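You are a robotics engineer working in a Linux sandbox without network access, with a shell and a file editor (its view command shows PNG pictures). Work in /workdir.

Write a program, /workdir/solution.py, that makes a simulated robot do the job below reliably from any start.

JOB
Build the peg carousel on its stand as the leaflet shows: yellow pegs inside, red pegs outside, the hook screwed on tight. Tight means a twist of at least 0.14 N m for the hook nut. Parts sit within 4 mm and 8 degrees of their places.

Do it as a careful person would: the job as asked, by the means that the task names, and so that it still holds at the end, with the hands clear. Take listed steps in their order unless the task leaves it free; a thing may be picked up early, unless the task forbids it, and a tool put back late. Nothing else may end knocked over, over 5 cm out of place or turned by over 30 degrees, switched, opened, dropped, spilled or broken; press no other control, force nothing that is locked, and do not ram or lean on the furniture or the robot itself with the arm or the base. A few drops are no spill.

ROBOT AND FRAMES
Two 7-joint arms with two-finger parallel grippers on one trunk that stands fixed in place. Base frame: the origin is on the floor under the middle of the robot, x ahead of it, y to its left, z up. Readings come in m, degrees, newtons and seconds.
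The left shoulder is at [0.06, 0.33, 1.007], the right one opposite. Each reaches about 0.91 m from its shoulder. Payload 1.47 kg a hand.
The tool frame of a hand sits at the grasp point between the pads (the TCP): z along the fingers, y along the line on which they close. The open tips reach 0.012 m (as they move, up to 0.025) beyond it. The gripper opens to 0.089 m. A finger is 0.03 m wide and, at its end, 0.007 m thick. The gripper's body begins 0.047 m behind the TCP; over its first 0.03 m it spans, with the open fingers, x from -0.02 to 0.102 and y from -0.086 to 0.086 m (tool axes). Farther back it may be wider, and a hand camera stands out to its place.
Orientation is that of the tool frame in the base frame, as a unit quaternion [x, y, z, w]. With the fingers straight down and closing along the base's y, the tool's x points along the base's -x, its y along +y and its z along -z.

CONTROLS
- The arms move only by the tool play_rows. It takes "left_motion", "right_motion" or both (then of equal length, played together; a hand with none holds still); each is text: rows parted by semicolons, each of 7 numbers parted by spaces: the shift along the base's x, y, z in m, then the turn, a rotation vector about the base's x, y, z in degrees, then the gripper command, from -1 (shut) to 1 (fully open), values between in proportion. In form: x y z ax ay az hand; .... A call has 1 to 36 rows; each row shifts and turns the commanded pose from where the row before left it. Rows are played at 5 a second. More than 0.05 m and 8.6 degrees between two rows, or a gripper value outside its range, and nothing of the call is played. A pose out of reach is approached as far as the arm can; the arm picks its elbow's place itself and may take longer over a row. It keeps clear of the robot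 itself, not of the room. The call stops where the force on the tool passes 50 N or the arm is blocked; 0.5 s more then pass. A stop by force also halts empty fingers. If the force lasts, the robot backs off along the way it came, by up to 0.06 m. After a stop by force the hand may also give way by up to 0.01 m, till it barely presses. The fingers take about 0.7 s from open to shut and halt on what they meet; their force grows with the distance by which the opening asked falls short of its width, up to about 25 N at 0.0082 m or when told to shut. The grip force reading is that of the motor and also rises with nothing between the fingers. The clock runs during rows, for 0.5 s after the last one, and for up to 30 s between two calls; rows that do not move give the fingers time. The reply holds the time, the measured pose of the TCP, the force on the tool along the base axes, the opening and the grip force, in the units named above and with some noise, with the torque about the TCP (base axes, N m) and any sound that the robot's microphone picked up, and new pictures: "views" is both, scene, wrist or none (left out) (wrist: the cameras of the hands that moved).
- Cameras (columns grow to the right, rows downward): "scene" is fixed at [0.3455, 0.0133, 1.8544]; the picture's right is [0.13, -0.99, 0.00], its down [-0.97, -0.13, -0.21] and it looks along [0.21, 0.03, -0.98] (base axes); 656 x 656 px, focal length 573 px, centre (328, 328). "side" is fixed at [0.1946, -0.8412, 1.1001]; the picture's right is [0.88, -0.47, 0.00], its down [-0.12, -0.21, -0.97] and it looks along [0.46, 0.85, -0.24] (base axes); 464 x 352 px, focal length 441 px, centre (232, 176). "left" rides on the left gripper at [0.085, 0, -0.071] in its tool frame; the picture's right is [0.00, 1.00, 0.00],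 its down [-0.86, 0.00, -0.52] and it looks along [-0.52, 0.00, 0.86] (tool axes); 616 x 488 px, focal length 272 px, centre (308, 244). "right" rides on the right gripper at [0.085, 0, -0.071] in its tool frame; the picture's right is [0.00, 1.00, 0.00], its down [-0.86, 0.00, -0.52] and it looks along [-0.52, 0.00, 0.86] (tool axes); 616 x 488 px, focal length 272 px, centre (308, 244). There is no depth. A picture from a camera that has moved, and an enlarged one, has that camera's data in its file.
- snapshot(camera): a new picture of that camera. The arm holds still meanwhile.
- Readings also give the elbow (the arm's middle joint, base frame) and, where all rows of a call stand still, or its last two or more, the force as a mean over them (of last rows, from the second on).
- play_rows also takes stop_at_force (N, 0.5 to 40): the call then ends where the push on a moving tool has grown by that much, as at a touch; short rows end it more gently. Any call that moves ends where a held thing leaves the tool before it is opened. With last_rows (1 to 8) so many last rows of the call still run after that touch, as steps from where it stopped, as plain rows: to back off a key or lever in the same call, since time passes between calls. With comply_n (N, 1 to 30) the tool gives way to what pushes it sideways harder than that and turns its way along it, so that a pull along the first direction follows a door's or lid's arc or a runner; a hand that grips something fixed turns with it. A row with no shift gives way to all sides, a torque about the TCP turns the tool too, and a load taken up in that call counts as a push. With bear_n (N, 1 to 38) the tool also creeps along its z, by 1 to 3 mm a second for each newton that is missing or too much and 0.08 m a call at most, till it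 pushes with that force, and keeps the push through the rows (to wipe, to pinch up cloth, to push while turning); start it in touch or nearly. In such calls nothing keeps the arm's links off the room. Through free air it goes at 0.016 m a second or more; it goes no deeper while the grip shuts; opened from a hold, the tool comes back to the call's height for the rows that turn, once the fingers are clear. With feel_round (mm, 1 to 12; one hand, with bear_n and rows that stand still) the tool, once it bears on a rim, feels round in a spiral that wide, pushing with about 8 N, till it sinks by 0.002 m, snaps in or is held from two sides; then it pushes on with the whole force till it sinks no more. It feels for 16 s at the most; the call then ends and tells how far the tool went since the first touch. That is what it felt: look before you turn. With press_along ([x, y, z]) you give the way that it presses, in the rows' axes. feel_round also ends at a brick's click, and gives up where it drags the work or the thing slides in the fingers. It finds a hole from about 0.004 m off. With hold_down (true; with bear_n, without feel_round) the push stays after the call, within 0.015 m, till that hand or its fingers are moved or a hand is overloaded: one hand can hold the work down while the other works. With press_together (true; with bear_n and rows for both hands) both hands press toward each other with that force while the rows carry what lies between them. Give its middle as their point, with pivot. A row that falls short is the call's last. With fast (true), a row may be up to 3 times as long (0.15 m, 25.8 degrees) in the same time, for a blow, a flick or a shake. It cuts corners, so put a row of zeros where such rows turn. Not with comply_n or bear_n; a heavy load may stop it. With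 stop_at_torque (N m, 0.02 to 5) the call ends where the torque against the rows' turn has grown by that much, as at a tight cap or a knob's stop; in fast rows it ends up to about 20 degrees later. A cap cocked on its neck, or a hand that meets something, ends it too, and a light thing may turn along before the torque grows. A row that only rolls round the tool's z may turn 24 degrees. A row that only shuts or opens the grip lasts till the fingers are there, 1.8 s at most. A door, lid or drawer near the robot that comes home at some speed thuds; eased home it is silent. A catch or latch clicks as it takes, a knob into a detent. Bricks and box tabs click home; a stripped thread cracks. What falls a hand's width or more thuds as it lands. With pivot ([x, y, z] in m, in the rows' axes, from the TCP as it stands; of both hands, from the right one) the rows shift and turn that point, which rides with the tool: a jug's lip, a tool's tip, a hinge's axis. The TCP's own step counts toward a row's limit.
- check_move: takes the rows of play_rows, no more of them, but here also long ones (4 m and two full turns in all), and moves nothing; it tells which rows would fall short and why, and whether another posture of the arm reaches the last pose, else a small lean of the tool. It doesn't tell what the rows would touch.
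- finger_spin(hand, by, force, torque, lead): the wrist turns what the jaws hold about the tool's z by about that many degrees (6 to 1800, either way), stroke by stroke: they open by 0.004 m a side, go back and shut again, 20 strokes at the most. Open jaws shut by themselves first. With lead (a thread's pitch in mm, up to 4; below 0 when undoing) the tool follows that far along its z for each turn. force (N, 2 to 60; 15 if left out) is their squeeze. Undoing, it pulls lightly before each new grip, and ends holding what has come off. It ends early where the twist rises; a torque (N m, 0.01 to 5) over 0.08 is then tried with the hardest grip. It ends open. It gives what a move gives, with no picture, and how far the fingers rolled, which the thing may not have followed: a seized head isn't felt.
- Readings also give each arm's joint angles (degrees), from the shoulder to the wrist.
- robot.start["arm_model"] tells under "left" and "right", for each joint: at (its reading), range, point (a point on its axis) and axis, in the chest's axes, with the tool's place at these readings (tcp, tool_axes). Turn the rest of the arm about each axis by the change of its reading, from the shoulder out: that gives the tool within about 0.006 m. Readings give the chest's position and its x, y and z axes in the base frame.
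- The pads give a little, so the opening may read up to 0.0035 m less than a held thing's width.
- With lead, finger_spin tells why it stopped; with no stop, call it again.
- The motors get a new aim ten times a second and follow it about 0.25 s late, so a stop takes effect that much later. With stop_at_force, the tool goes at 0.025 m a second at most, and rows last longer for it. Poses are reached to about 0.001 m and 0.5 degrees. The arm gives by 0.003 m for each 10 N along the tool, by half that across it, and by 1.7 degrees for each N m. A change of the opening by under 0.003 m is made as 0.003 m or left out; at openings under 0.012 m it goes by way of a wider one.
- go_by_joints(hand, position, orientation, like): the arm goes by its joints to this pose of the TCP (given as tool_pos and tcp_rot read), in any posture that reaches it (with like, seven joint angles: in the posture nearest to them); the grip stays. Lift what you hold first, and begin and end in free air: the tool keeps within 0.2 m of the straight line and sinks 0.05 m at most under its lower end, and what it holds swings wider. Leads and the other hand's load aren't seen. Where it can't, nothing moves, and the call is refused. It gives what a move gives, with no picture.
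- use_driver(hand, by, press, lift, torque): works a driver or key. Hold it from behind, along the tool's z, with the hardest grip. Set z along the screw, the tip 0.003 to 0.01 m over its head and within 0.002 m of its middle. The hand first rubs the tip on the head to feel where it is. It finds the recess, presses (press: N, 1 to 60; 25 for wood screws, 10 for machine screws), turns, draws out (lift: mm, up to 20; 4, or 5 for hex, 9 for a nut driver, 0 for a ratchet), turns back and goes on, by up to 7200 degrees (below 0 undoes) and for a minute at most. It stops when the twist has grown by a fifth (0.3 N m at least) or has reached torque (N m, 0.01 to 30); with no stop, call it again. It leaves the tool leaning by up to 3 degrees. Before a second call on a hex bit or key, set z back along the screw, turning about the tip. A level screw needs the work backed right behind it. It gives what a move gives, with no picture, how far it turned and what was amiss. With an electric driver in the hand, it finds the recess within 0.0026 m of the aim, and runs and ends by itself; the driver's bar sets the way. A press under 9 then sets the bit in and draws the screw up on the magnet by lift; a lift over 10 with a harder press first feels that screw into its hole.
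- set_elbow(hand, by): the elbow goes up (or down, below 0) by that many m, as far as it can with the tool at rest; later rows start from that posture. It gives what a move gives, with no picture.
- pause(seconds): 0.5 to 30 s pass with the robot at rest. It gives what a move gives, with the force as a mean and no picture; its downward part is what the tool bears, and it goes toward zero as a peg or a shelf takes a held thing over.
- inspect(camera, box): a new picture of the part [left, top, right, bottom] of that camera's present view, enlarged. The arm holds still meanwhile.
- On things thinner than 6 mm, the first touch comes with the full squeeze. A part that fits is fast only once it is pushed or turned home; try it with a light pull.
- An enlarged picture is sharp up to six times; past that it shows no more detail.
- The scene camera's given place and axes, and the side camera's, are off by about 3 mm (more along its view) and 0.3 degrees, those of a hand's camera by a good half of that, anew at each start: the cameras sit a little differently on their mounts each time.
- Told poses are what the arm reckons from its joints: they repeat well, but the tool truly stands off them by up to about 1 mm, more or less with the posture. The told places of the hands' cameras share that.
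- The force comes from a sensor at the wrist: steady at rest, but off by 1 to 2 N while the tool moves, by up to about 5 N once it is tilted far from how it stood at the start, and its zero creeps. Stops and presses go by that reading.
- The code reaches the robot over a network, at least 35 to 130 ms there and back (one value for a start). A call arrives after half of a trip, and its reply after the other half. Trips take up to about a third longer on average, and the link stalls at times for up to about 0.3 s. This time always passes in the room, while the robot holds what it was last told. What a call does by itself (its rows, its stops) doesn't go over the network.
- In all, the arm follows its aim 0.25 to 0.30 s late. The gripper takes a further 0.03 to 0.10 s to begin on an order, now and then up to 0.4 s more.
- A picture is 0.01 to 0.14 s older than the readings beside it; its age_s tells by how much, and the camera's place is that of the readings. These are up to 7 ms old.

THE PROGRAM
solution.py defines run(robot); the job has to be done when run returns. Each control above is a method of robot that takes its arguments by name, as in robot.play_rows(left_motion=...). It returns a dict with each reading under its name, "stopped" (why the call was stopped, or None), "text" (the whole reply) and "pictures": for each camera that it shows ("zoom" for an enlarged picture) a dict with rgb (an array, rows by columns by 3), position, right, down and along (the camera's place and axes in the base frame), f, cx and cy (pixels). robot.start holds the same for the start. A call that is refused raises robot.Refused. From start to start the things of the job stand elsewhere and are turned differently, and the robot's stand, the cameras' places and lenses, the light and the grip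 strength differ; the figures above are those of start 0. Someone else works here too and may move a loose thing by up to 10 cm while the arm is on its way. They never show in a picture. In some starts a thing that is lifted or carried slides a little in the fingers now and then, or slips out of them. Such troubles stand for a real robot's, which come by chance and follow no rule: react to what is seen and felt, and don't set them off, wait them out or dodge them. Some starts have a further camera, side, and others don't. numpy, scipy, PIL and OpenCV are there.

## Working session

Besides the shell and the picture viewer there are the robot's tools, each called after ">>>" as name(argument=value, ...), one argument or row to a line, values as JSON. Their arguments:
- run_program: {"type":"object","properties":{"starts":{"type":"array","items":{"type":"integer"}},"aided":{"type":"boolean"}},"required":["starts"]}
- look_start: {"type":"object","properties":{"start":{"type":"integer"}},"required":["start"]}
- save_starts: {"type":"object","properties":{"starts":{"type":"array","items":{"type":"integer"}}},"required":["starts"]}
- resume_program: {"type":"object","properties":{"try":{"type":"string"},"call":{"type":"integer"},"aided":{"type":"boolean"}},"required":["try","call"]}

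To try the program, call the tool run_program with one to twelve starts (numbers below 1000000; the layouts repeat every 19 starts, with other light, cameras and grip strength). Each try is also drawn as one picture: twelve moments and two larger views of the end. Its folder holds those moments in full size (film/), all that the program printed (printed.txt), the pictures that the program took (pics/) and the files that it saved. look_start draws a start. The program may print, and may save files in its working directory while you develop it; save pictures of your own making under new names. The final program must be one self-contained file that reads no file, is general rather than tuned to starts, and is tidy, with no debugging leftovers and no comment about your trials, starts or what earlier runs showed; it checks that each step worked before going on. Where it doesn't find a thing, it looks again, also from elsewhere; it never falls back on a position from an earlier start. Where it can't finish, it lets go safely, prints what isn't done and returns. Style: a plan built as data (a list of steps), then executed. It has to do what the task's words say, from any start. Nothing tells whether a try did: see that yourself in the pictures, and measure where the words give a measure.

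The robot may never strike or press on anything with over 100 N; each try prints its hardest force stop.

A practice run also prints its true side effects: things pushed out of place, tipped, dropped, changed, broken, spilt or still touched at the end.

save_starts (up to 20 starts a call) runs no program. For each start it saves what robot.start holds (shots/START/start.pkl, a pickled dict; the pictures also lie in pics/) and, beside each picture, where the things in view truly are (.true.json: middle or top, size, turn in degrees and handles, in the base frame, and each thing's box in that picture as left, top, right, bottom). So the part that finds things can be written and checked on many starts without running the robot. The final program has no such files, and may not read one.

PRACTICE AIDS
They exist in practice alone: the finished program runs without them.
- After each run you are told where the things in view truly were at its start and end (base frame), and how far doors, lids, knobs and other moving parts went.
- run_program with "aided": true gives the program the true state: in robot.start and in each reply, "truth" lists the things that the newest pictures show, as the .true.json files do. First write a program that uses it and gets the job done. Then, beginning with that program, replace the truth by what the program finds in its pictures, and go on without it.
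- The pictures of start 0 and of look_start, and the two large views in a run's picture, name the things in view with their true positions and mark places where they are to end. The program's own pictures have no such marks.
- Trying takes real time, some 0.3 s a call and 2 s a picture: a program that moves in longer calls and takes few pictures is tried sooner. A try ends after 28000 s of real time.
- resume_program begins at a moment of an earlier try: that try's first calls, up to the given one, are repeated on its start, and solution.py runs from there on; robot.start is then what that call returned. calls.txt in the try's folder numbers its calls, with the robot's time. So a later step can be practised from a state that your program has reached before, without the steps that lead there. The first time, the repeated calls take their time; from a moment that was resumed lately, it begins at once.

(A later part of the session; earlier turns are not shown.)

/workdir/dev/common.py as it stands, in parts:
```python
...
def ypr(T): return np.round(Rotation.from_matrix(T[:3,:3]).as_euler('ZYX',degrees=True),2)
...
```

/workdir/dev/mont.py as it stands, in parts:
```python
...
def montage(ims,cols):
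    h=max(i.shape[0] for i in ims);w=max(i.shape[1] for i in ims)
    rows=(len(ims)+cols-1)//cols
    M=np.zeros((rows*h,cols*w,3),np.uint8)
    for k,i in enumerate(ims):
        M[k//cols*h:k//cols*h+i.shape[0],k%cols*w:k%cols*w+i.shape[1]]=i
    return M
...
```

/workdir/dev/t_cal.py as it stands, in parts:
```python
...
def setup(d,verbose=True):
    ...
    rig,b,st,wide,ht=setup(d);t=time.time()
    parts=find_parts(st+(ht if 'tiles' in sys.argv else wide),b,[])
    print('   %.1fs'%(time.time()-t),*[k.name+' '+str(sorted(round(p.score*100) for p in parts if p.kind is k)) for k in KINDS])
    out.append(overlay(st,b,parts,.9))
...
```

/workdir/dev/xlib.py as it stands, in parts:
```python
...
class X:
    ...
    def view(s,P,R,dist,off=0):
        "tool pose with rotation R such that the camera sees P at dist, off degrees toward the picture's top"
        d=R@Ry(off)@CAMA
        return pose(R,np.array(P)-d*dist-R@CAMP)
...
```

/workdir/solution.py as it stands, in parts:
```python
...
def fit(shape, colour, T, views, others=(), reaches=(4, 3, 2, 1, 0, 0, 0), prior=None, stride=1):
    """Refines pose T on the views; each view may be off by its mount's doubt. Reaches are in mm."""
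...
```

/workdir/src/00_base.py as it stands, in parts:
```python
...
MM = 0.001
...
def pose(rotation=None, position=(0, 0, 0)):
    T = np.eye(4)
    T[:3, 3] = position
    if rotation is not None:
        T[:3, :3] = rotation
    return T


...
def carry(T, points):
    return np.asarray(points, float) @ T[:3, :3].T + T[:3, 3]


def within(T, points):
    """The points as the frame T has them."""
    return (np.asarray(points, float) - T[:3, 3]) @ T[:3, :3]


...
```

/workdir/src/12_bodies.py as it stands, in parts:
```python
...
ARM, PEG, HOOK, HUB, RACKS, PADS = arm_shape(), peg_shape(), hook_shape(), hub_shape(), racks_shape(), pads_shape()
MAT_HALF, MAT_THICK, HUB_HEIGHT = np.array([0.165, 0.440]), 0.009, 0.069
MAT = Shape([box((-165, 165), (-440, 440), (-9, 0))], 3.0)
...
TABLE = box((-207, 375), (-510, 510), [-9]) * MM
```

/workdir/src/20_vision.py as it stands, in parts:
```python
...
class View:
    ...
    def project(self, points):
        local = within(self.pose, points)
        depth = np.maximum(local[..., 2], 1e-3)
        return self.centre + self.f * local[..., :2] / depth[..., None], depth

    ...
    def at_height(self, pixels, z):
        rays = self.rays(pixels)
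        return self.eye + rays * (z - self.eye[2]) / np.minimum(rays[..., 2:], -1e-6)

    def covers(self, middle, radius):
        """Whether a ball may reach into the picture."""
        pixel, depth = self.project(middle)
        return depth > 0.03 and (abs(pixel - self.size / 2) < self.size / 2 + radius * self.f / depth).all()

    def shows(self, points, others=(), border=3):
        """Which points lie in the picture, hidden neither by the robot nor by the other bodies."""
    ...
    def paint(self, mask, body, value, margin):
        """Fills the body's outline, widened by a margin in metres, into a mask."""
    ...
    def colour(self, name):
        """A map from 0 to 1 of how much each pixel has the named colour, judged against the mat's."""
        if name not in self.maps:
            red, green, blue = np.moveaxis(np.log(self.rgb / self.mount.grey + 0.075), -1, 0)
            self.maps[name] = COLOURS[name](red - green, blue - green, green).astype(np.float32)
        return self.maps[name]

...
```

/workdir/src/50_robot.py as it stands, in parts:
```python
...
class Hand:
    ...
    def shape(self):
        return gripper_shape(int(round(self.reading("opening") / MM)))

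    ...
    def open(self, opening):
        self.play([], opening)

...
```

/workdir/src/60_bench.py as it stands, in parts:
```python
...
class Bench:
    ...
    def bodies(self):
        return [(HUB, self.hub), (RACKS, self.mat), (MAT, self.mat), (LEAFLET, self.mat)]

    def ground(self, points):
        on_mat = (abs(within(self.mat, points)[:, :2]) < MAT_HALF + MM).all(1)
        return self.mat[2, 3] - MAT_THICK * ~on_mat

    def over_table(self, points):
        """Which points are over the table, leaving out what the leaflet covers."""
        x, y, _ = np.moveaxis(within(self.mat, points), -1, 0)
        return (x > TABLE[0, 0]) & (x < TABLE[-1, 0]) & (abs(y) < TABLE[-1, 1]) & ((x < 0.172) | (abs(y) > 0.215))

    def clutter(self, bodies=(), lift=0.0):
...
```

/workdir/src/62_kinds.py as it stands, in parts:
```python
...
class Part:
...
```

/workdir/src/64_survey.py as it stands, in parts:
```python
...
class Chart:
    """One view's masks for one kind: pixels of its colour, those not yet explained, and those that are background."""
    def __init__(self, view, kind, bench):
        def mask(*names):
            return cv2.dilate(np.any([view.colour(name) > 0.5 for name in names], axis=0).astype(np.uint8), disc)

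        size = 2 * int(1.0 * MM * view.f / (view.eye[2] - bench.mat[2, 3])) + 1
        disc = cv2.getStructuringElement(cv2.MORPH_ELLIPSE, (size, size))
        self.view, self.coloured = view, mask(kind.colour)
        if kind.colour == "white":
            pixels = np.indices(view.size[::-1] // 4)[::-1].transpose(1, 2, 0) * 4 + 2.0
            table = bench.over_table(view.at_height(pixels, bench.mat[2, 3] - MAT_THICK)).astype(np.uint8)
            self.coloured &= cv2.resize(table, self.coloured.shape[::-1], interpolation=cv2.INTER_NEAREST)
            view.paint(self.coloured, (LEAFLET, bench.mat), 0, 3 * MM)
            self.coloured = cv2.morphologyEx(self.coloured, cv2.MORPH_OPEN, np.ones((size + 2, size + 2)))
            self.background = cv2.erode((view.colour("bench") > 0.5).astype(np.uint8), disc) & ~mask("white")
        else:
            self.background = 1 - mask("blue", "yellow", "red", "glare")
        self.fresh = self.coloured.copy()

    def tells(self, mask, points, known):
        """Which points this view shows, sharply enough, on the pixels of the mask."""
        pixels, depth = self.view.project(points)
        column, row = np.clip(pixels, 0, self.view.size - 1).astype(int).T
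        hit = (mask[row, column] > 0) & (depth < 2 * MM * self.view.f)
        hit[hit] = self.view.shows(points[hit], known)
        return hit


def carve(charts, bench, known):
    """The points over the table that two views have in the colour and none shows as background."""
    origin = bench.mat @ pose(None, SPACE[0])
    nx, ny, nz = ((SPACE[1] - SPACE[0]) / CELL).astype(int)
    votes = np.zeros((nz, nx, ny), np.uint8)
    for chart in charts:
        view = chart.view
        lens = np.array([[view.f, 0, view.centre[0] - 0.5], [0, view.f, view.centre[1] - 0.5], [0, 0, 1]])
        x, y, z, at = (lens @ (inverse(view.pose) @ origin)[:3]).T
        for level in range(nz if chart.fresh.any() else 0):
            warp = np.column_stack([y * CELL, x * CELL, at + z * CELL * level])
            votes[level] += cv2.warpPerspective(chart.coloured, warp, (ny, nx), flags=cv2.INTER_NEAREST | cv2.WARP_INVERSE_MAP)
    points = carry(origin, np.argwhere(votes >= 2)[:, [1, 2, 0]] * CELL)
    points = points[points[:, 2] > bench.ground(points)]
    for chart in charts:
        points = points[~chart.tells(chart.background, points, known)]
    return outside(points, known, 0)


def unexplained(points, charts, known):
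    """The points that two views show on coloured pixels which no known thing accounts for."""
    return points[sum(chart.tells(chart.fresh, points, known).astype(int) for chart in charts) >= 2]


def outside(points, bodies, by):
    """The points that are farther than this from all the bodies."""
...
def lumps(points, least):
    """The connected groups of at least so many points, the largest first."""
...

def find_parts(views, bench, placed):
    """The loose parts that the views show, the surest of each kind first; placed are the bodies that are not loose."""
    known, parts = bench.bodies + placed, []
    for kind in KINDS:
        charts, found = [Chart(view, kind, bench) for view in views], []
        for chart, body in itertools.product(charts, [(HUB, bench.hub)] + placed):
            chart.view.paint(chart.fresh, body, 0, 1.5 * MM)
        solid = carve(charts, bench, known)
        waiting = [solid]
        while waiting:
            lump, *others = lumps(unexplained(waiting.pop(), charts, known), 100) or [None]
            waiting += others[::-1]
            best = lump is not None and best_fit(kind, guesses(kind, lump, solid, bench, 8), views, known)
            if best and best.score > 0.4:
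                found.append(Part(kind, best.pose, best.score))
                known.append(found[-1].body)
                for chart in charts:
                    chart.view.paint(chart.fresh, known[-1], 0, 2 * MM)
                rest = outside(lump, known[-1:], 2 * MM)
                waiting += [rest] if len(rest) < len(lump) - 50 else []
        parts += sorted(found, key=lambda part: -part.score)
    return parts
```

View /workdir/start0/pics/000_scene.png

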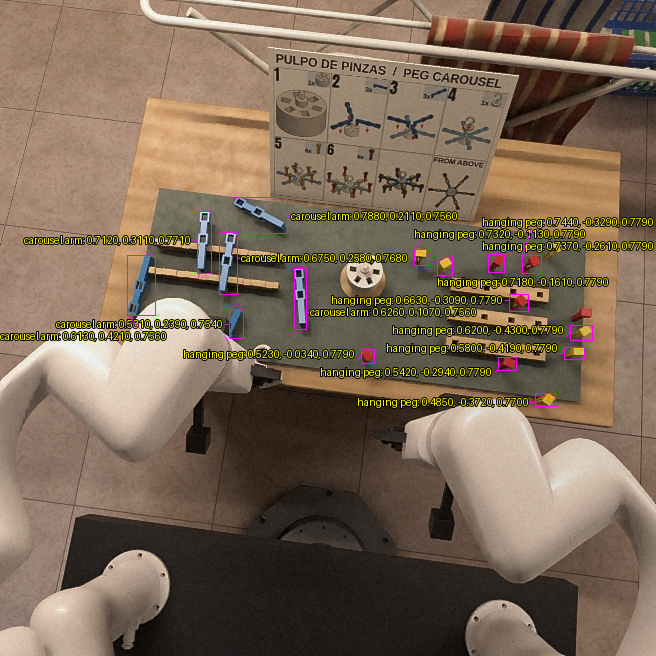

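View /workdir/dev/m0.png

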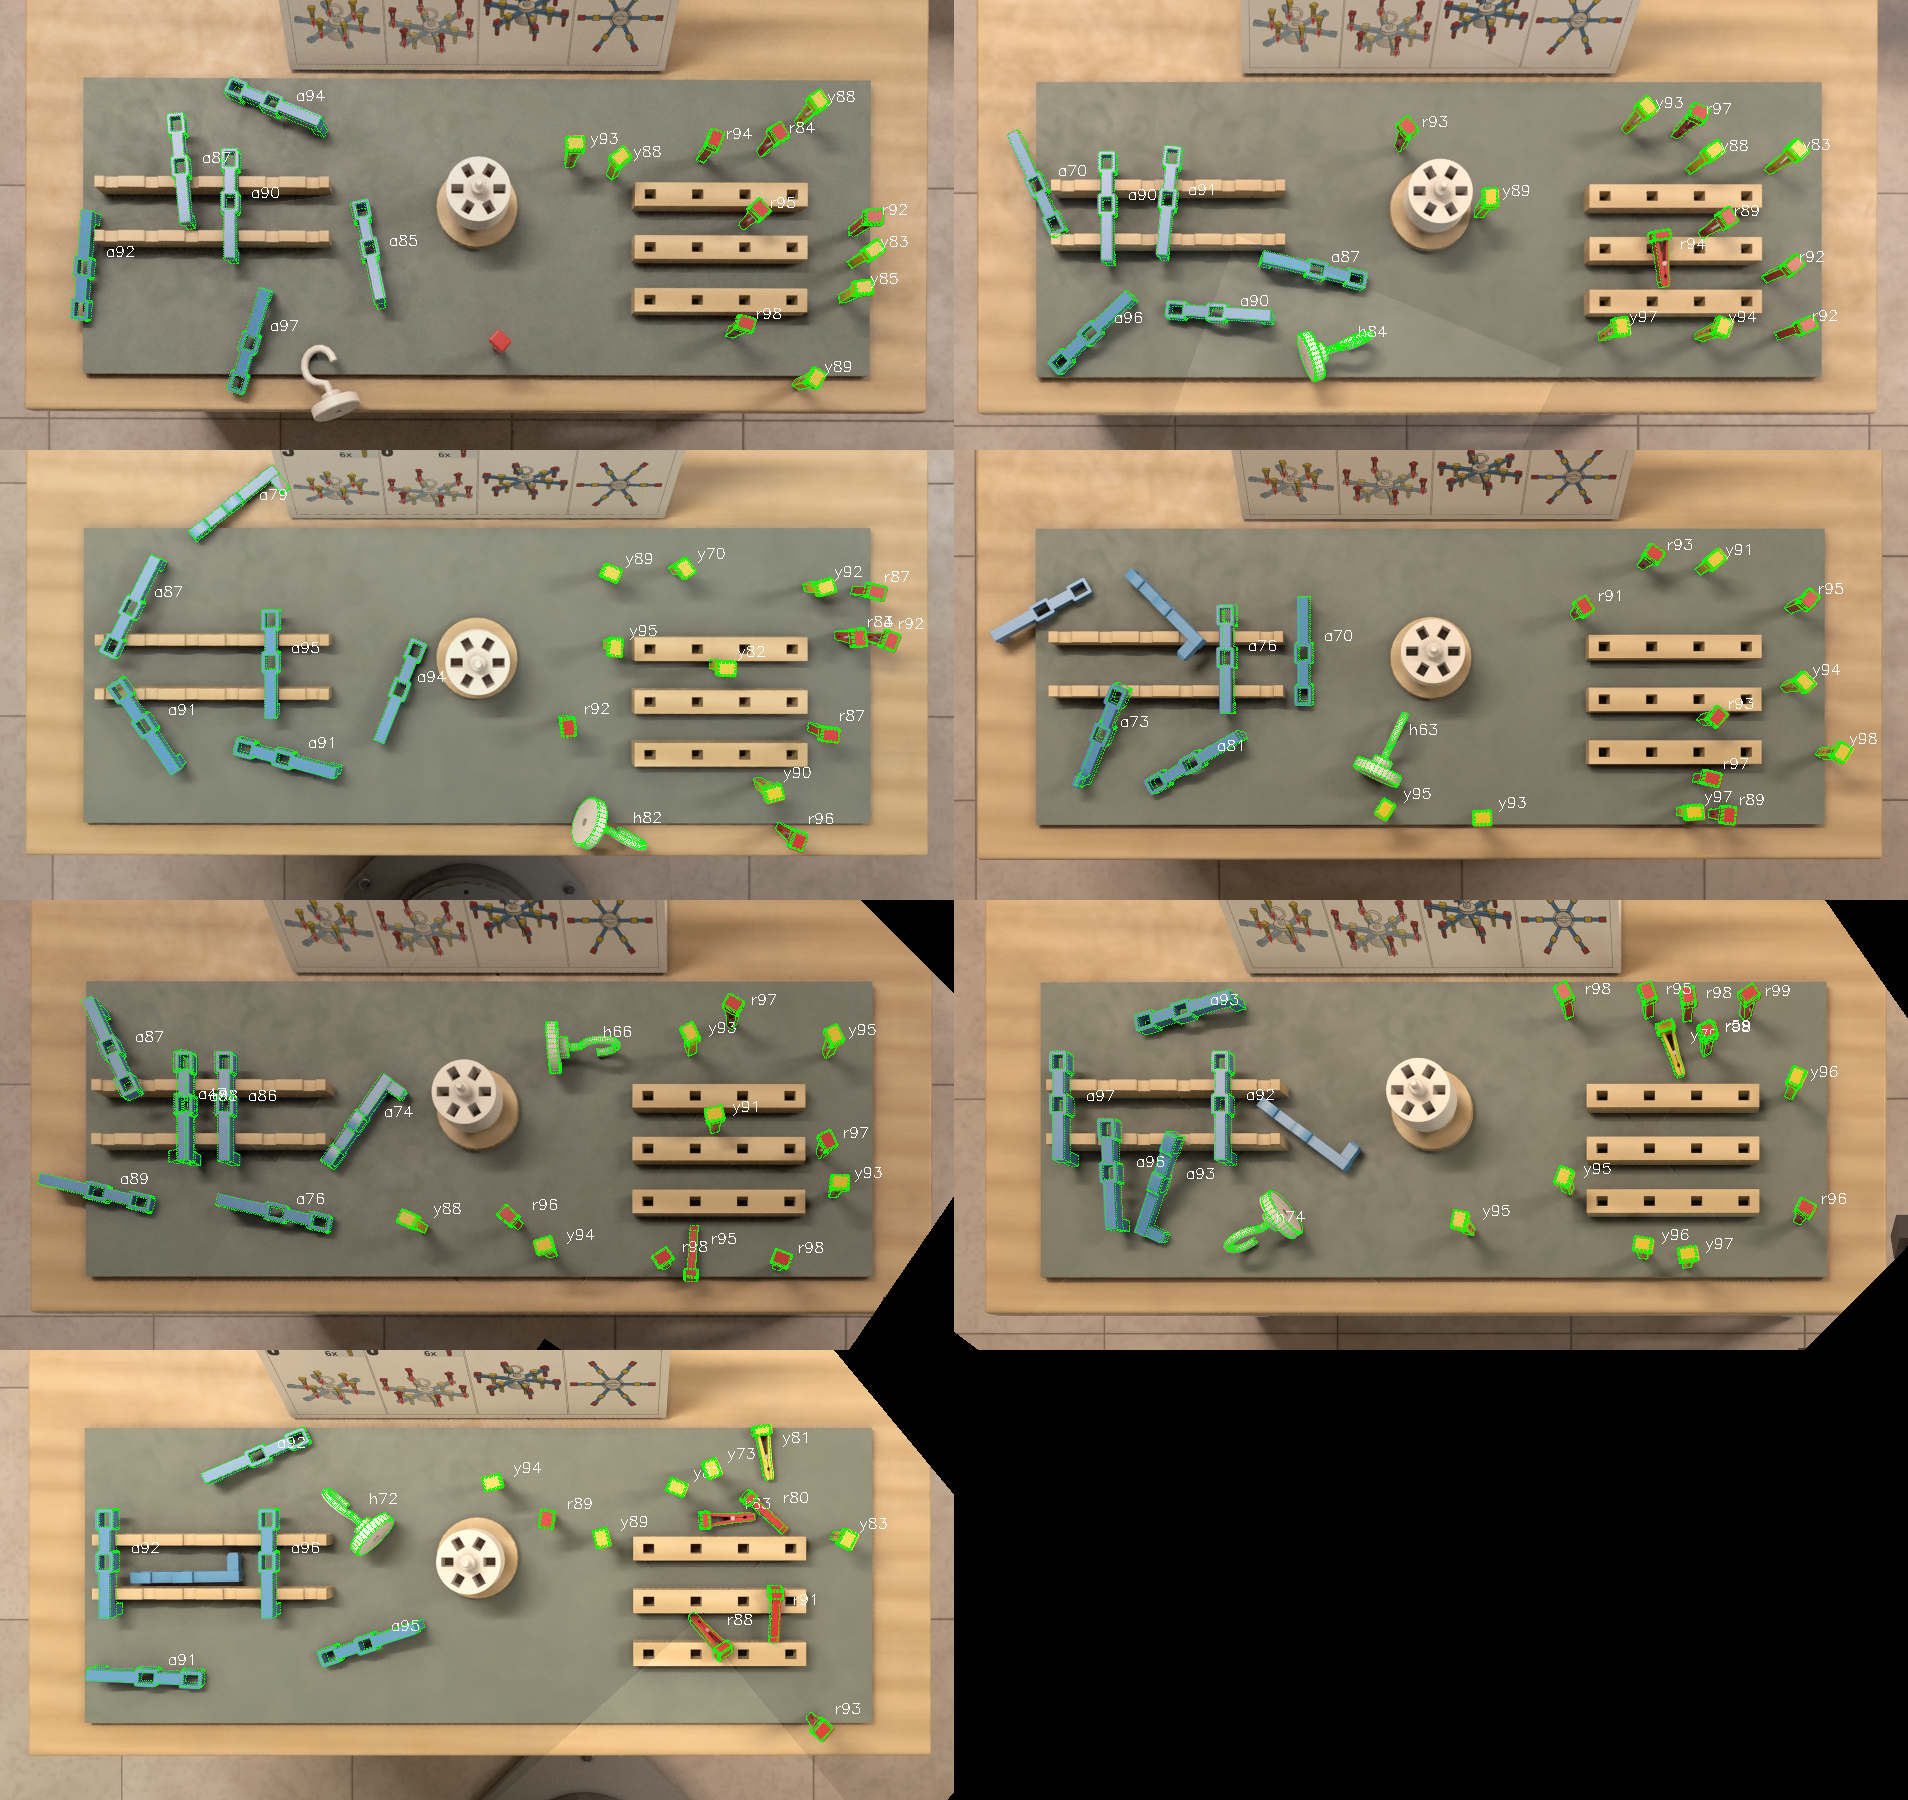

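```bash
cd /workdir && cat > dev/t_dbg.py <<'EOF'
__name__='x';exec(open('/workdir/dev/t_cal.py').read())
d=sys.argv[1];kind={'a':ARMS,'h':HOOKS,'r':RED_PEGS,'y':YELLOW_PEGS}[sys.argv[2]];px,py=map(float,sys.argv[3:5])
rig,b,st,wide,ht=setup(d)
P=carry(b.mat,(.25-py/900,.53-px/900,.012));print(P)
out=[]
for v in st+ht+wide:
    if not v.shows(P[None])[0]: continue
    c=Chart(v,kind,b);p,dep=v.project(P);r=int(.075*v.f/dep)
    A=np.float32([[1,0,r-p[0]],[0,1,r-p[1]]])*(150/r)
    im=cv2.warpAffine(v.rgb[...,::-1].astype('u1'),A,(300,300));m=cv2.warpAffine(np.dstack([c.background*255,c.coloured*255,c.background*0]).astype('u1'),A,(300,300))
    cv2.putText(im,'%s %.1f mm/px'%(v.cam,dep/v.f*1000),(5,15),0,.5,(255,255,255),1)
    out.append(np.vstack([im,m]))
cv2.imwrite('dev/m1.png',montage(out,6))
EOF
python dev/t_dbg.py runs/008_start17 a 140 160
```

```text
runs/008_start17 hub [0.6297 0.0409 0.8182] [30.15 -0.3  -0.08] 0.99 mat [-19.6   0.3 -68.4] [ 0.08  1.08 -0.  ] 0.50 0.4s
[0.6818 0.4158 0.7612]
```

View /workdir/dev/m1.png

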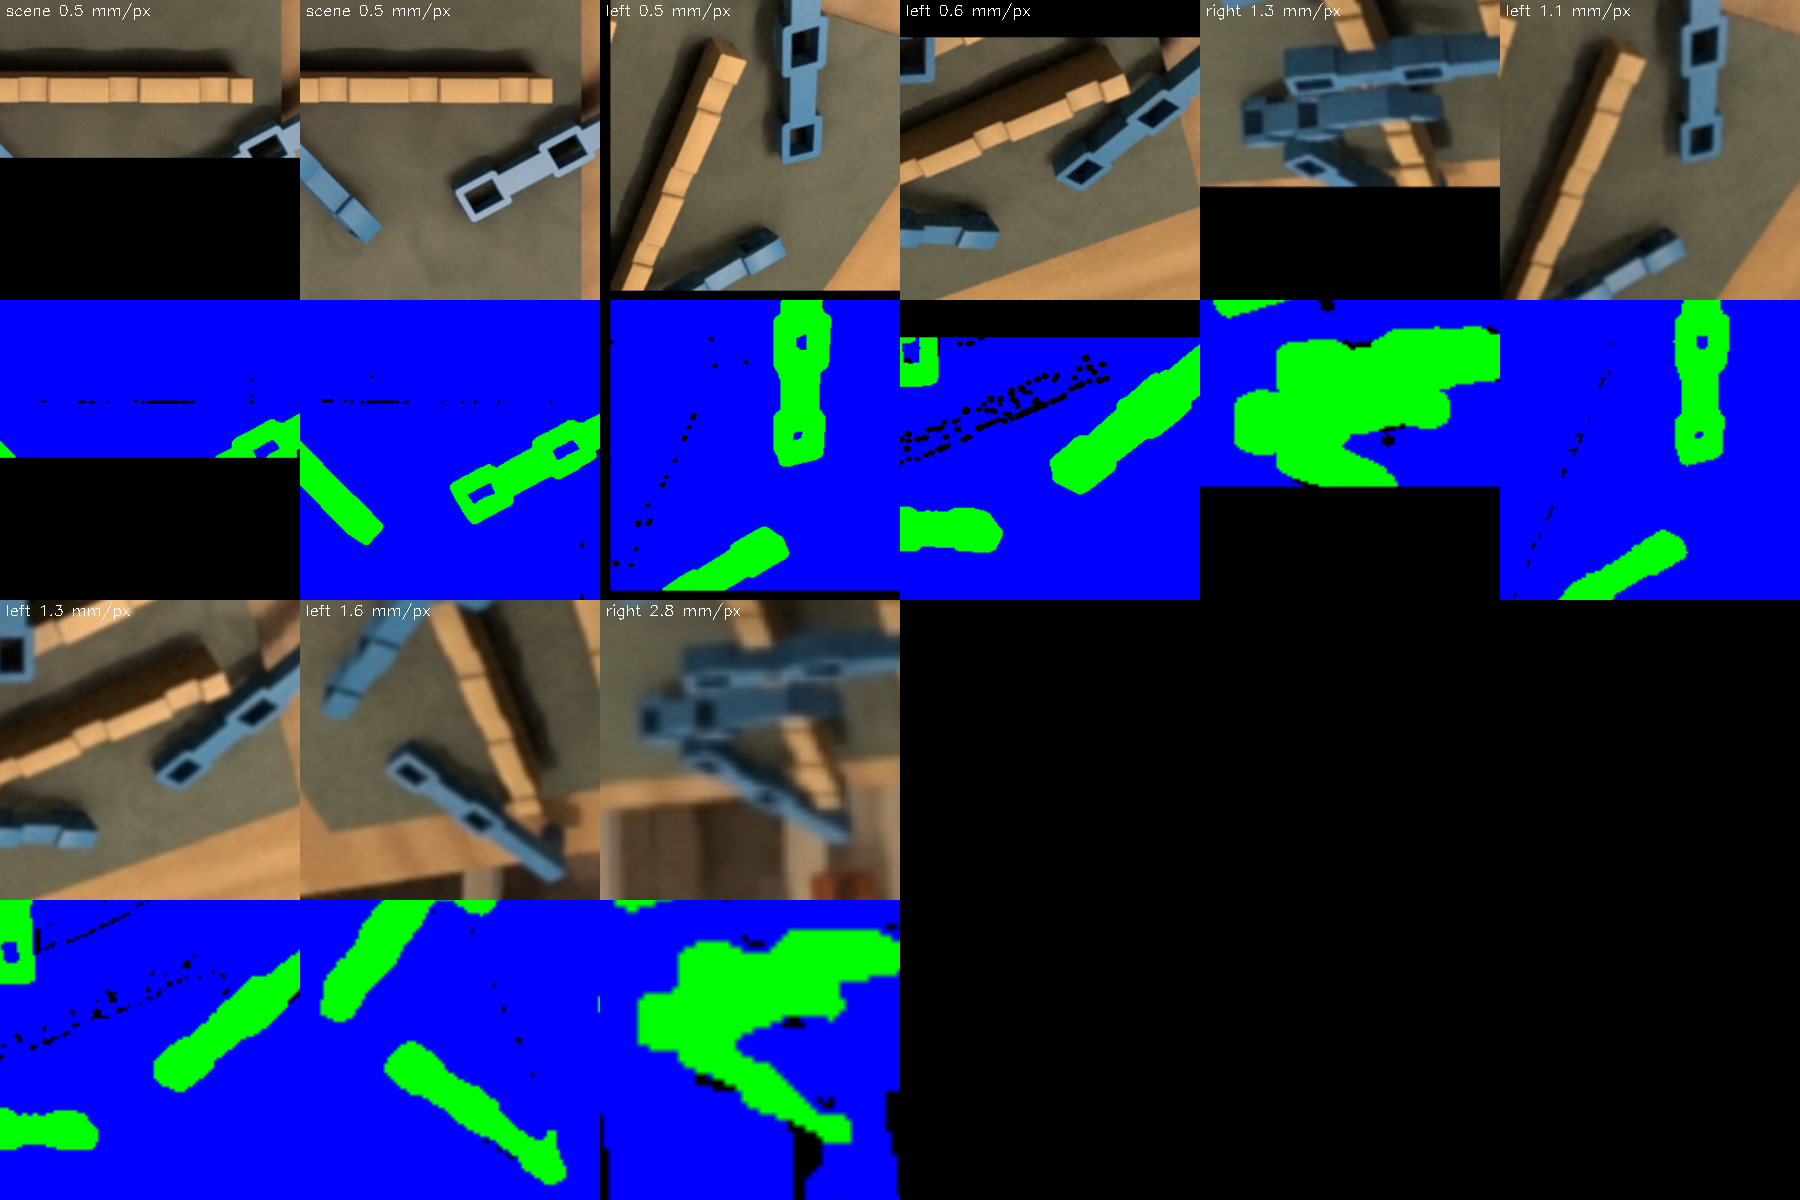

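```bash
cd /workdir && cat > dev/t_dbg2.py <<'EOF'
__name__='x';exec(open('/workdir/dev/t_cal.py').read())
d=sys.argv[1];KINDS=[{'a':ARMS,'h':HOOKS,'r':RED_PEGS,'y':YELLOW_PEGS}[c] for c in sys.argv[2]]
rig,b,st,wide,ht=setup(d)
print(len(st),len(wide),len(ht))
_g=guesses;_b=best_fit;_c=carve
def guesses(kind,lump,solid,bench,count):
    r=_g(kind,lump,solid,bench,count);print('lump',len(lump),within(b.mat,lump.mean(0)).round(3),np.ptp(lump,axis=0).round(3),'guesses',len(r),end=' ');return r
def best_fit(*a):
    r=_b(*a);print(r and ('%.2f'%r.score,r.expected,within(b.mat,r.pose[:3,3]).round(3),ypr(r.pose).round()));return r
def carve(*a):
    r=_c(*a);print('solid',[(len(l),within(b.mat,l.mean(0)).round(3).tolist()) for l in lumps(r,30)]);return r
find_parts(st+ht,b,[])
EOF
python dev/t_dbg2.py runs/008_start17 a; python dev/t_dbg2.py runs/008_start6 a;python dev/t_dbg2.py runs/008_start7 a; python dev/t_dbg2.py runs/007_start0 hr
```

```text
runs/008_start17 hub [0.6297 0.0409 0.8182] [30.15 -0.3  -0.08] 0.99 mat [-19.6   0.3 -68.4] [ 0.08  1.08 -0.  ] 0.50 0.4s
6 6 24
solid [(10867, [0.043, 0.259, 0.026]), (6640, [0.069, 0.429, 0.016]), (5568, [-0.094, 0.258, 0.019]), (4817, [0.03, 0.141, 0.017]), (4266, [-0.069, 0.362, 0.024]), (789, [0.208, -0.047, 0.063]), (669, [0.32, -0.38, 0.041]), (90, [0.03, 0.222, 0.089]), (59, [-0.102, 0.359, 0.108]), (56, [-0.011, 0.232, 0.006]), (49, [-0.011, 0.35, 0.007]), (39, [0.188, 0.011, 0.08]), (36, [0.026, 0.255, 0.07]), (31, [0.327, -0.159, -0.001]), (31, [0.204, -0.167, 0.055])]
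lump 6640 [0.069 0.429 0.016] [0.074 0.106 0.056] guesses 3 ('0.38', 1285, array([0.045, 0.473, 0.013]), array([-60.,   6.,   1.]))
lump 5657 [0.067 0.289 0.024] [0.102 0.09  0.05 ] guesses 8 ('0.76', 1543, array([-0.037,  0.222,  0.023]), array([ 0.,  0., -0.]))
lump 5568 [-0.094  0.258  0.019] [0.068 0.11  0.048] guesses 5 ('0.81', 1588, array([-0.071,  0.214,  0.021]), array([119.,  10.,   0.]))
lump 4817 [0.03  0.141 0.017] [0.122 0.022 0.038] guesses 2 ('0.70', 1320, array([0.078, 0.139, 0.021]), array([179.,  10.,   0.]))
lump 100 [-0.007  0.233  0.033] [0.068 0.006 0.034] guesses 2 ('0.76', 1449, array([-0.037,  0.222,  0.024]), array([0., 0., 0.]))
lump 4266 [-0.069  0.362  0.024] [0.112 0.062 0.05 ] guesses 3 ('0.73', 1424, array([-0.114,  0.383,  0.014]), array([ -26.,  -14., -177.]))
lump 418 [ 0.207 -0.026  0.063] [0.034 0.038 0.044] guesses 0 None
lump 371 [ 0.209 -0.071  0.062] [0.038 0.042 0.04 ] guesses 0 None
lump 630 [ 0.32 -0.38  0.04] [0.024 0.03  0.04 ] guesses 0 None
runs/008_start6 hub [ 0.63   -0.06    0.8179] [30.18  0.23 -0.14] 0.99 mat [-19.1  -0.1 -69.4] [0.16 0.21 0.01] 0.59 0.4s
8 6 24
solid [(21673, [-0.042, 0.342, 0.03]), (9091, [0.189, -0.066, 0.08]), (7827, [0.126, 0.264, 0.016]), (5849, [0.016, 0.228, 0.025]), (4871, [-0.012, 0.134, 0.011]), (231, [0.327, -0.138, 0.061]), (151, [-0.042, 0.343, 0.114]), (134, [-0.016, 0.367, 0.089]), (97, [0.2, 0.132, 0.046]), (94, [-0.011, 0.287, 0.006]), (70, [-0.083, 0.261, 0.11]), (58, [0.194, 0.167, 0.042]), (55, [-0.05, 0.367, 0.088]), (55, [-0.037, 0.218, 0.102]), (46, [0.156, -0.003, 0.119]), (46, [0.2, 0.18, 0.053]), (38, [0.2, -0.06, 0.04]), (38, [0.167, 0.311, -0.007]), (36, [0.01, 0.017, 0.11]), (35, [0.195, 0.085, 0.052]), (33, [0.159, -0.166, 0.12]), (33, [-0.02, 0.424, 0.008]), (31, [0.167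, 0.24, -0.007]), (31, [0.182, 0.127, 0.075]), (30, [-0.048, 0.243, 0.119])]
lump 15255 [-0.065  0.318  0.032] [0.134 0.12  0.114] guesses 8 ('0.96', 1287, array([-0.112,  0.344,  0.019]), array([ 1., -4.,  0.]))
lump 6953 [-0.07   0.294  0.025] [0.118 0.084 0.074] guesses 8 ('0.93', 1347, array([-0.116,  0.314,  0.006]), array([-27., -16., -84.]))
lump 221 [-0.043  0.302  0.107] [0.016 0.018 0.02 ] guesses 1 ('0.23', 1216, array([-0.032,  0.313,  0.096]), array([163.,  39., 136.]))
lump 8597 [ 0.189 -0.068  0.08 ] [0.088 0.274 0.098] guesses 8 ('0.06', 744, array([ 0.205, -0.037,  0.067]), array([114., -18.,  -5.]))
lump 7827 [0.126 0.264 0.016] [0.05  0.12  0.038] guesses 6 ('0.93', 1411, array([0.135, 0.218, 0.019]), array([101.,  11.,   0.]))
lump 5894 [0.014 0.399 0.027] [0.128 0.044 0.062] guesses 6 ('0.97', 954, array([-0.038,  0.399,  0.021]), array([ 0., -0.,  0.]))
lump 4923 [0.011 0.223 0.028] [0.124 0.022 0.042] guesses 3 ('0.92', 1636, array([-0.038,  0.223,  0.022]), array([ 0.,  0., -0.]))
lump 4871 [-0.012  0.134  0.011] [0.082 0.114 0.026] guesses 4 ('0.92', 1553, array([-0.038,  0.223,  0.022]), array([ 0.,  0., -0.]))
runs/008_start7 hub [0.6305 0.09   0.8178] [29.94 -0.24 -0.12] 0.99 mat [-19.3  -0.4 -68.8] [-0.01 -0.73  0.02] 0.54 0.4s
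8 6 24
solid [(7302, [-0.111, 0.365, 0.02]), (6962, [0.129, 0.246, 0.018]), (6208, [0.0, 0.314, 0.015]), (6089, [-0.073, 0.115, 0.017]), (5873, [0.012, 0.225, 0.027]), (5271, [0.014, 0.4, 0.029]), (1979, [0.313, -0.393, 0.045]), (302, [0.275, -0.363, 0.073]), (230, [0.21, -0.027, 0.06]), (177, [0.211, -0.073, 0.062]), (109, [0.032, 0.194, 0.09]), (104, [0.012, 0.291, 0.117]), (54, [-0.086, 0.272, 0.112]), (50, [-0.006, 0.25, 0.061]), (48, [0.027, 0.249, 0.071]), (41, [0.204, -0.162, 0.092]), (36, [-0.011, 0.41, 0.009])]
lump 7302 [-0.111  0.365  0.02 ] [0.028 0.122 0.052] guesses 4 ('0.91', 1242, array([-0.107,  0.416,  0.021]), array([-95.,  11.,   0.]))
lump 6962 [0.129 0.246 0.018] [0.064 0.114 0.042] guesses 2 ('0.92', 1202, array([0.109, 0.29 , 0.02 ]), array([-65.,  11.,   0.]))
lump 6207 [0.    0.314 0.015] [0.036 0.132 0.048] guesses 8 ('0.92', 1181, array([-0.037,  0.4  ,  0.023]), array([-0.,  0., -0.]))
lump 6089 [-0.073  0.115  0.017] [0.052 0.124 0.04 ] guesses 2 ('0.95', 1528, array([-0.057,  0.069,  0.02 ]), array([109.,  10.,  -0.]))
lump 5580 [0.01  0.225 0.028] [0.12  0.03  0.042] guesses 5 ('0.96', 1410, array([-0.037,  0.224,  0.023]), array([ 0., -0.,  0.]))
lump 1904 [ 0.313 -0.394  0.045] [0.046 0.054 0.046] guesses 2 ('0.09', 479, array([ 0.327, -0.407,  0.029]), array([140., -39., 122.]))
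lump 300 [ 0.275 -0.363  0.073] [0.03  0.014 0.028] guesses 1 ('0.07', 369, array([ 0.277, -0.364,  0.077]), array([-52.,  35., -84.]))
lump 226 [ 0.21  -0.028  0.06 ] [0.018 0.04  0.03 ] guesses 0 None
lump 176 [ 0.211 -0.073  0.062] [0.026 0.038 0.024] guesses 0 None
runs/007_start0 hub [ 0.6801 -0.01    0.8177] [30.04 -0.24 -0.13] 0.99 mat [-20.7  -0.7 -68.9] [0.22 0.13 0.  ] 0.30 0.4s
6 6 24
solid [(11451, [0.025, -0.0, 0.057]), (5701, [-0.175, 0.167, 0.028]), (4363, [0.035, -0.288, 0.029]), (3297, [0.168, -0.186, 0.061]), (2398, [0.005, 0.027, 0.111]), (850, [0.19, 0.2, 0.03]), (828, [0.087, -0.323, 0.036]), (809, [0.136, 0.167, 0.097]), (557, [-0.015, 0.318, 0.055]), (554, [-0.012, -0.291, 0.023]), (552, [0.048, 0.376, 0.025]), (487, [0.15, 0.219, 0.013]), (450, [0.047, 0.288, 0.029]), (392, [0.003, 0.288, 0.035]), (374, [0.102, -0.348, 0.068]), (370, [0.05, 0.174, 0.012]), (330, [-0.205, 0.434, -0.006]), (293, [0.043, 0.334, 0.038]), (259, [0.008, -0.256, 0.023]), (242, [0.047, 0.212, 0.025]), (189, [-0.021, 0.114, 0.092]), (188, [0.061, -0.305, 0.084]), (145, [-0.205, 0.282, -0.007]), (142, [0.059, -0.152, 0.022]), (107, [-0.169, 0.257, 0.059]), (94, [-0.049, 0.436, 0.017]), (93, [-0.007, 0.387, 0.007]), (79, [-0.18, -0.347, 0.038]), (73, [0.04, 0.26, 0.034]), (70, [0.087, -0.108, 0.032]), (55, [0.034, -0.093, 0.106]), (52, [-0.171, 0.297, 0.054]), (50, [-0.012, -0.421, 0.008]), (49, [-0.171, 0.335, 0.055]), (46, [0.013, -0.332, 0.087]), (45, [-0.122, -0.025, 0.031]), (43, [0.101, 0.337, 0.038]), (39, [0.069, -0.251, 0.017])]
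lump 5424 [-0.175  0.167  0.027] [0.076 0.066 0.13 ] guesses 0 None
lump 3194 [ 0.032 -0.297  0.035] [0.04  0.166 0.092] guesses 4 ('0.03', 986, array([ 0.029, -0.311,  0.026]), array([40., 60., 48.]))
lump 2772 [ 0.167 -0.187  0.059] [0.098 0.058 0.116] guesses 0 None
lump 509 [ 0.093 -0.328  0.04 ] [0.022 0.02  0.038] guesses 0 None
lump 283 [ 0.076 -0.314  0.03 ] [0.012 0.014 0.052] guesses 0 None
lump 610 [0.189 0.199 0.032] [0.028 0.04  0.074] guesses 0 None
lump 610 [0.136 0.166 0.096] [0.052 0.028 0.042] guesses 0 None
lump 555 [-0.015  0.318  0.055] [0.04  0.054 0.12 ] guesses 0 None
lump 484 [-0.012 -0.292  0.023] [0.02  0.074 0.052] guesses 0 None
lump 482 [0.048 0.376 0.027] [0.028 0.048 0.07 ] guesses 0 None
lump 433 [0.149 0.218 0.014] [0.052 0.044 0.056] guesses 0 None
lump 387 [0.047 0.289 0.031] [0.036 0.038 0.086] guesses 0 None
lump 373 [0.003 0.288 0.035] [0.032 0.028 0.068] guesses 0 None
lump 342 [ 0.102 -0.349  0.067] [0.018 0.016 0.034] guesses 0 None
lump 297 [-0.205  0.442 -0.006] [0.005 0.14  0.006] guesses 0 None
lump 244 [0.041 0.332 0.043] [0.04  0.056 0.104] guesses 0 None
lump 235 [ 0.008 -0.255  0.022] [0.012 0.056 0.05 ] guesses 0 None
lump 221 [0.047 0.211 0.027] [0.026 0.046 0.06 ] guesses 0 None
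lump 187 [ 0.061 -0.305  0.084] [0.022 0.024 0.024] guesses 0 None
lump 142 [-0.205  0.282 -0.007] [0.004 0.134 0.004] guesses 0 None
lump 130 [ 0.059 -0.152  0.023] [0.016 0.014 0.048] guesses 0 None
lump 107 [-0.169  0.257  0.059] [0.02  0.014 0.044] guesses 0 None
solid [(2616, [0.003, -0.3, 0.04]), (2567, [-0.006, -0.419, 0.045]), (2556, [0.292, -0.218, 0.076]), (2204, [-0.118, -0.286, 0.039]), (1991, [0.084, -0.319, 0.042]), (1856, [0.077, -0.251, 0.042]), (1011, [-0.136, -0.027, 0.023]), (909, [0.318, -0.301, 0.096]), (701, [0.317, -0.332, 0.107]), (564, [0.321, -0.263, 0.109]), (512, [0.316, -0.233, 0.102]), (141, [0.214, -0.086, 0.066]), (136, [0.201, 0.086, 0.043]), (89, [0.215, -0.011, 0.069]), (89, [0.239, 0.015, 0.108]), (85, [0.213, 0.021, 0.063]), (78, [0.191, -0.024, 0.083]), (76, [0.174, 0.01, 0.106]), (75, [0.327, 0.161, 0.055]), (68, [0.216, 0.062, 0.068]), (66, [0.204, -0.022, 0.049]), (64, [0.309, -0.249, 0.121]), (57, [0.187, 0.01, 0.082]), (55, [0.193, 0.021, 0.107]), (49, [0.202, -0.061, 0.043]), (48, [0.225, -0.172, 0.085]), (43, [0.224, -0.04, 0.081]), (42, [0.207, -0.008, 0.094]), (41, [0.193, 0.04, 0.027]), (38, [0.171, 0.038, 0.082]), (34, [0.327, -0.152, 0.006]), (33, [0.324, -0.237, 0.037]), (32, [0.189, -0.172, 0.023]), (32, [0.224, -0.131, 0.085])]
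lump 2616 [ 0.003 -0.3    0.04 ] [0.024 0.032 0.07 ] guesses 2 ('0.95', 739, array([ 0.003, -0.299,  0.05 ]), array([42., -0., -0.]))
lump 2567 [-0.006 -0.419  0.045] [0.02  0.038 0.094] guesses 1 ('0.92', 457, array([-0.005, -0.42 ,  0.05 ]), array([-90.,   0.,   0.]))
lump 2490 [ 0.292 -0.218  0.075] [0.072 0.012 0.09 ] guesses 3 ('0.08', 153, array([ 0.288, -0.218,  0.072]), array([ -4., -45.,   2.]))
lump 2204 [-0.118 -0.286  0.039] [0.02 0.03 0.07] guesses 1 ('0.98', 710, array([-0.119, -0.284,  0.05 ]), array([74., -0.,  0.]))
lump 1991 [ 0.084 -0.319  0.042] [0.028 0.024 0.07 ] guesses 2 ('0.84', 665, array([ 0.084, -0.319,  0.05 ]), array([-148.,    0.,    0.]))
lump 1856 [ 0.077 -0.251  0.042] [0.026 0.02  0.068] guesses 2 ('0.87', 667, array([ 0.077, -0.251,  0.05 ]), array([-21.,   0.,  -0.]))
lump 909 [ 0.318 -0.301  0.096] [0.032 0.032 0.052] guesses 8 ('0.05', 294, array([ 0.308, -0.3  ,  0.111]), array([-92.,  -1.,  28.]))
lump 814 [-0.136 -0.028  0.02 ] [0.016 0.02  0.052] guesses 6 ('0.35', 97, array([-0.135, -0.024,  0.007]), array([144.,  -3., 173.]))
lump 506 [ 0.322 -0.336  0.104] [0.014 0.016 0.044] guesses 8 ('0.07', 330, array([ 0.322, -0.304,  0.094]), array([ -22.,   27., -128.]))
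lump 195 [ 0.305 -0.323  0.115] [0.018 0.01  0.022] guesses 8 ('0.10', 356, array([ 0.324, -0.301,  0.089]), array([ 70., -42., 163.]))
lump 564 [ 0.321 -0.263  0.109] [0.026 0.024 0.042] guesses 3 ('0.04', 368, array([ 0.318, -0.263,  0.113]), array([ 46.,  76., -35.]))
lump 502 [ 0.315 -0.233  0.102] [0.028 0.018 0.048] guesses 8 ('0.04', 163, array([ 0.296, -0.213,  0.076]), array([178., -18., 161.]))
lump 136 [0.201 0.086 0.043] [0.022 0.018 0.04 ] guesses 0 None
```

```bash
cd /workdir && python - <<'EOF'
import re
p='src/64_survey.py';s=open(p).read()
old=s[s.index('        self.view, self.coloured = view, mask(kind.colour)'):s.index('    def tells(')]
new='''        self.view, self.coloured = view, mask(kind.colour)
        self.fresh = self.coloured.copy()
        if kind.colour == "white":
            pixels = np.indices(view.size[::-1] // 4)[::-1].transpose(1, 2, 0) * 4 + 2.0
            table = bench.over_table(view.at_height(pixels, bench.mat[2, 3] - MAT_THICK)).astype(np.uint8)
            self.coloured = cv2.morphologyEx(self.coloured, cv2.MORPH_OPEN, np.ones((size + 2, size + 2)))
            self.fresh = self.coloured & cv2.resize(table, self.coloured.shape[::-1], interpolation=cv2.INTER_NEAREST)
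            self.background = cv2.erode((view.colour("bench") > 0.5).astype(np.uint8), disc) & ~mask("white")
        else:
            self.background = 1 - mask("blue", "yellow", "red", "glare")

'''
s=s.replace(old,new)
s=s.replace('''    points = points[points[:, 2] > bench.ground(points)]
''','''    points = points[(points[:, 2] > bench.ground(points)) & ~bench.by_leaflet(points)]
''')
s=s[:s.index('def find_parts(')]+'''def overlap(part, bodies):
    """Whether a good share of the part would lie inside the bodies."""
    points = carry(part.pose, part.kind.shape.cloud)
    return len(outside(points, bodies, -1.5 * MM)) < 0.97 * len(points)


def find_parts(kind, views, bench, known):
    """The parts of a kind that the views show besides the known bodies, the surest first."""
    charts, known, found = [Chart(view, kind, bench) for view in views], list(known), []
    for chart, body in itertools.product(charts, known):
        if body[0] not in (RACKS, MAT):
            chart.view.paint(chart.fresh, body, 0, 2 * MM)
    solid = carve(charts, bench, known)
    waiting = [solid]
    while waiting:
        lump, *others = lumps(unexplained(waiting.pop(), charts, known), 100) or [None]
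        waiting += others[::-1]
        best = lump is not None and best_fit(kind, guesses(kind, lump, solid, bench, 8), views, known)
        part = best and Part(kind, best.pose, best.score)
        if part and part.score > 0.35 and not overlap(part, known):
            found.append(part)
            known.append(part.body)
            for chart in charts:
                chart.view.paint(chart.fresh, part.body, 0, 2 * MM)
            solid, rest = outside(solid, [part.body], 1 * MM), outside(lump, [part.body], 2 * MM)
            waiting += [rest] if len(rest) < len(lump) - 50 else []
    return sorted(found, key=lambda part: -part.score)
'''
open(p,'w').write(s)
p='src/60_bench.py';s=open(p).read()
s=s.replace('''    def over_table(self, points):
        """Which points are over the table, leaving out what the leaflet covers."""
        x, y, _ = np.moveaxis(within(self.mat, points), -1, 0)
        return (x > TABLE[0, 0]) & (x < TABLE[-1, 0]) & (abs(y) < TABLE[-1, 1]) & ((x < 0.172) | (abs(y) > 0.215))
''','''    def by_leaflet(self, points):
        """Which points are at the leaflet or behind it."""
        x, y, z = np.moveaxis(within(self.mat, points), -1, 0)
        return (x > 0.172 + 0.45 * z) & (abs(y) < 0.215)

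    def over_table(self, points):
        x, y, _ = np.moveaxis(within(self.mat, points), -1, 0)
        return (x > TABLE[0, 0]) & (x < TABLE[-1, 0]) & (abs(y) < TABLE[-1, 1])
''')
open(p,'w').write(s)
p='dev/t_cal.py';s=open(p).read()
s=s.replace("    parts=find_parts(st+(ht if 'tiles' in sys.argv else wide),b,[])\n","""    parts=[];V=st+(ht if 'tiles' in sys.argv else wide)
    for k in KINDS[1:]+KINDS[:1]: parts+=find_parts(k,V,b,b.bodies+[p.body for p in parts])
    for p in parts:
        f=fit(p.kind.shape,p.kind.colour,p.pose,V,b.bodies+[q.body for q in parts if q is not p],(2,1,0,0));p.pose,p.score=f.pose,f.score
    pickle.dump((b.hub,b.mat,[(p.kind.name,p.pose) for p in parts]),open(d+'/parts.pk','wb'))
""")
open(p,'w').write(s)
EOF
python dev/t_cal.py tiles 2>&1 | grep -v hub
```

```text
   26.8s hook [73] arm [87, 88, 90, 92, 93, 96] yellow peg [83, 86, 89, 89, 91, 93] red peg [89, 92, 94, 95, 98]
   34.3s hook [84, 84] arm [89, 91, 92, 96] yellow peg [83, 89, 91, 94, 95, 97] red peg [90, 91, 92, 94, 94, 97]
   32.7s hook [82] arm [83, 87, 91, 91, 94, 95] yellow peg [80, 82, 89, 90, 92, 95] red peg [83, 88, 88, 91, 92, 96]
   25.9s hook [65] arm [62, 65, 74, 76, 81] yellow peg [92, 93, 95, 95, 97, 98] red peg [89, 92, 93, 93, 95, 97]
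   26.6s hook [68] arm [81, 85, 87, 88] yellow peg [89, 91, 93, 93, 94, 95] red peg [95, 96, 97, 97, 97, 97]
   28.5s hook [76] arm [93, 94, 96] yellow peg [82, 95, 95, 95, 96, 96] red peg [95, 96, 97, 98, 98]
   33.0s hook [74] arm [91, 92, 93, 94, 95] yellow peg [81, 84, 85, 89, 89, 93] red peg [80, 84, 88, 89, 91, 94]
```

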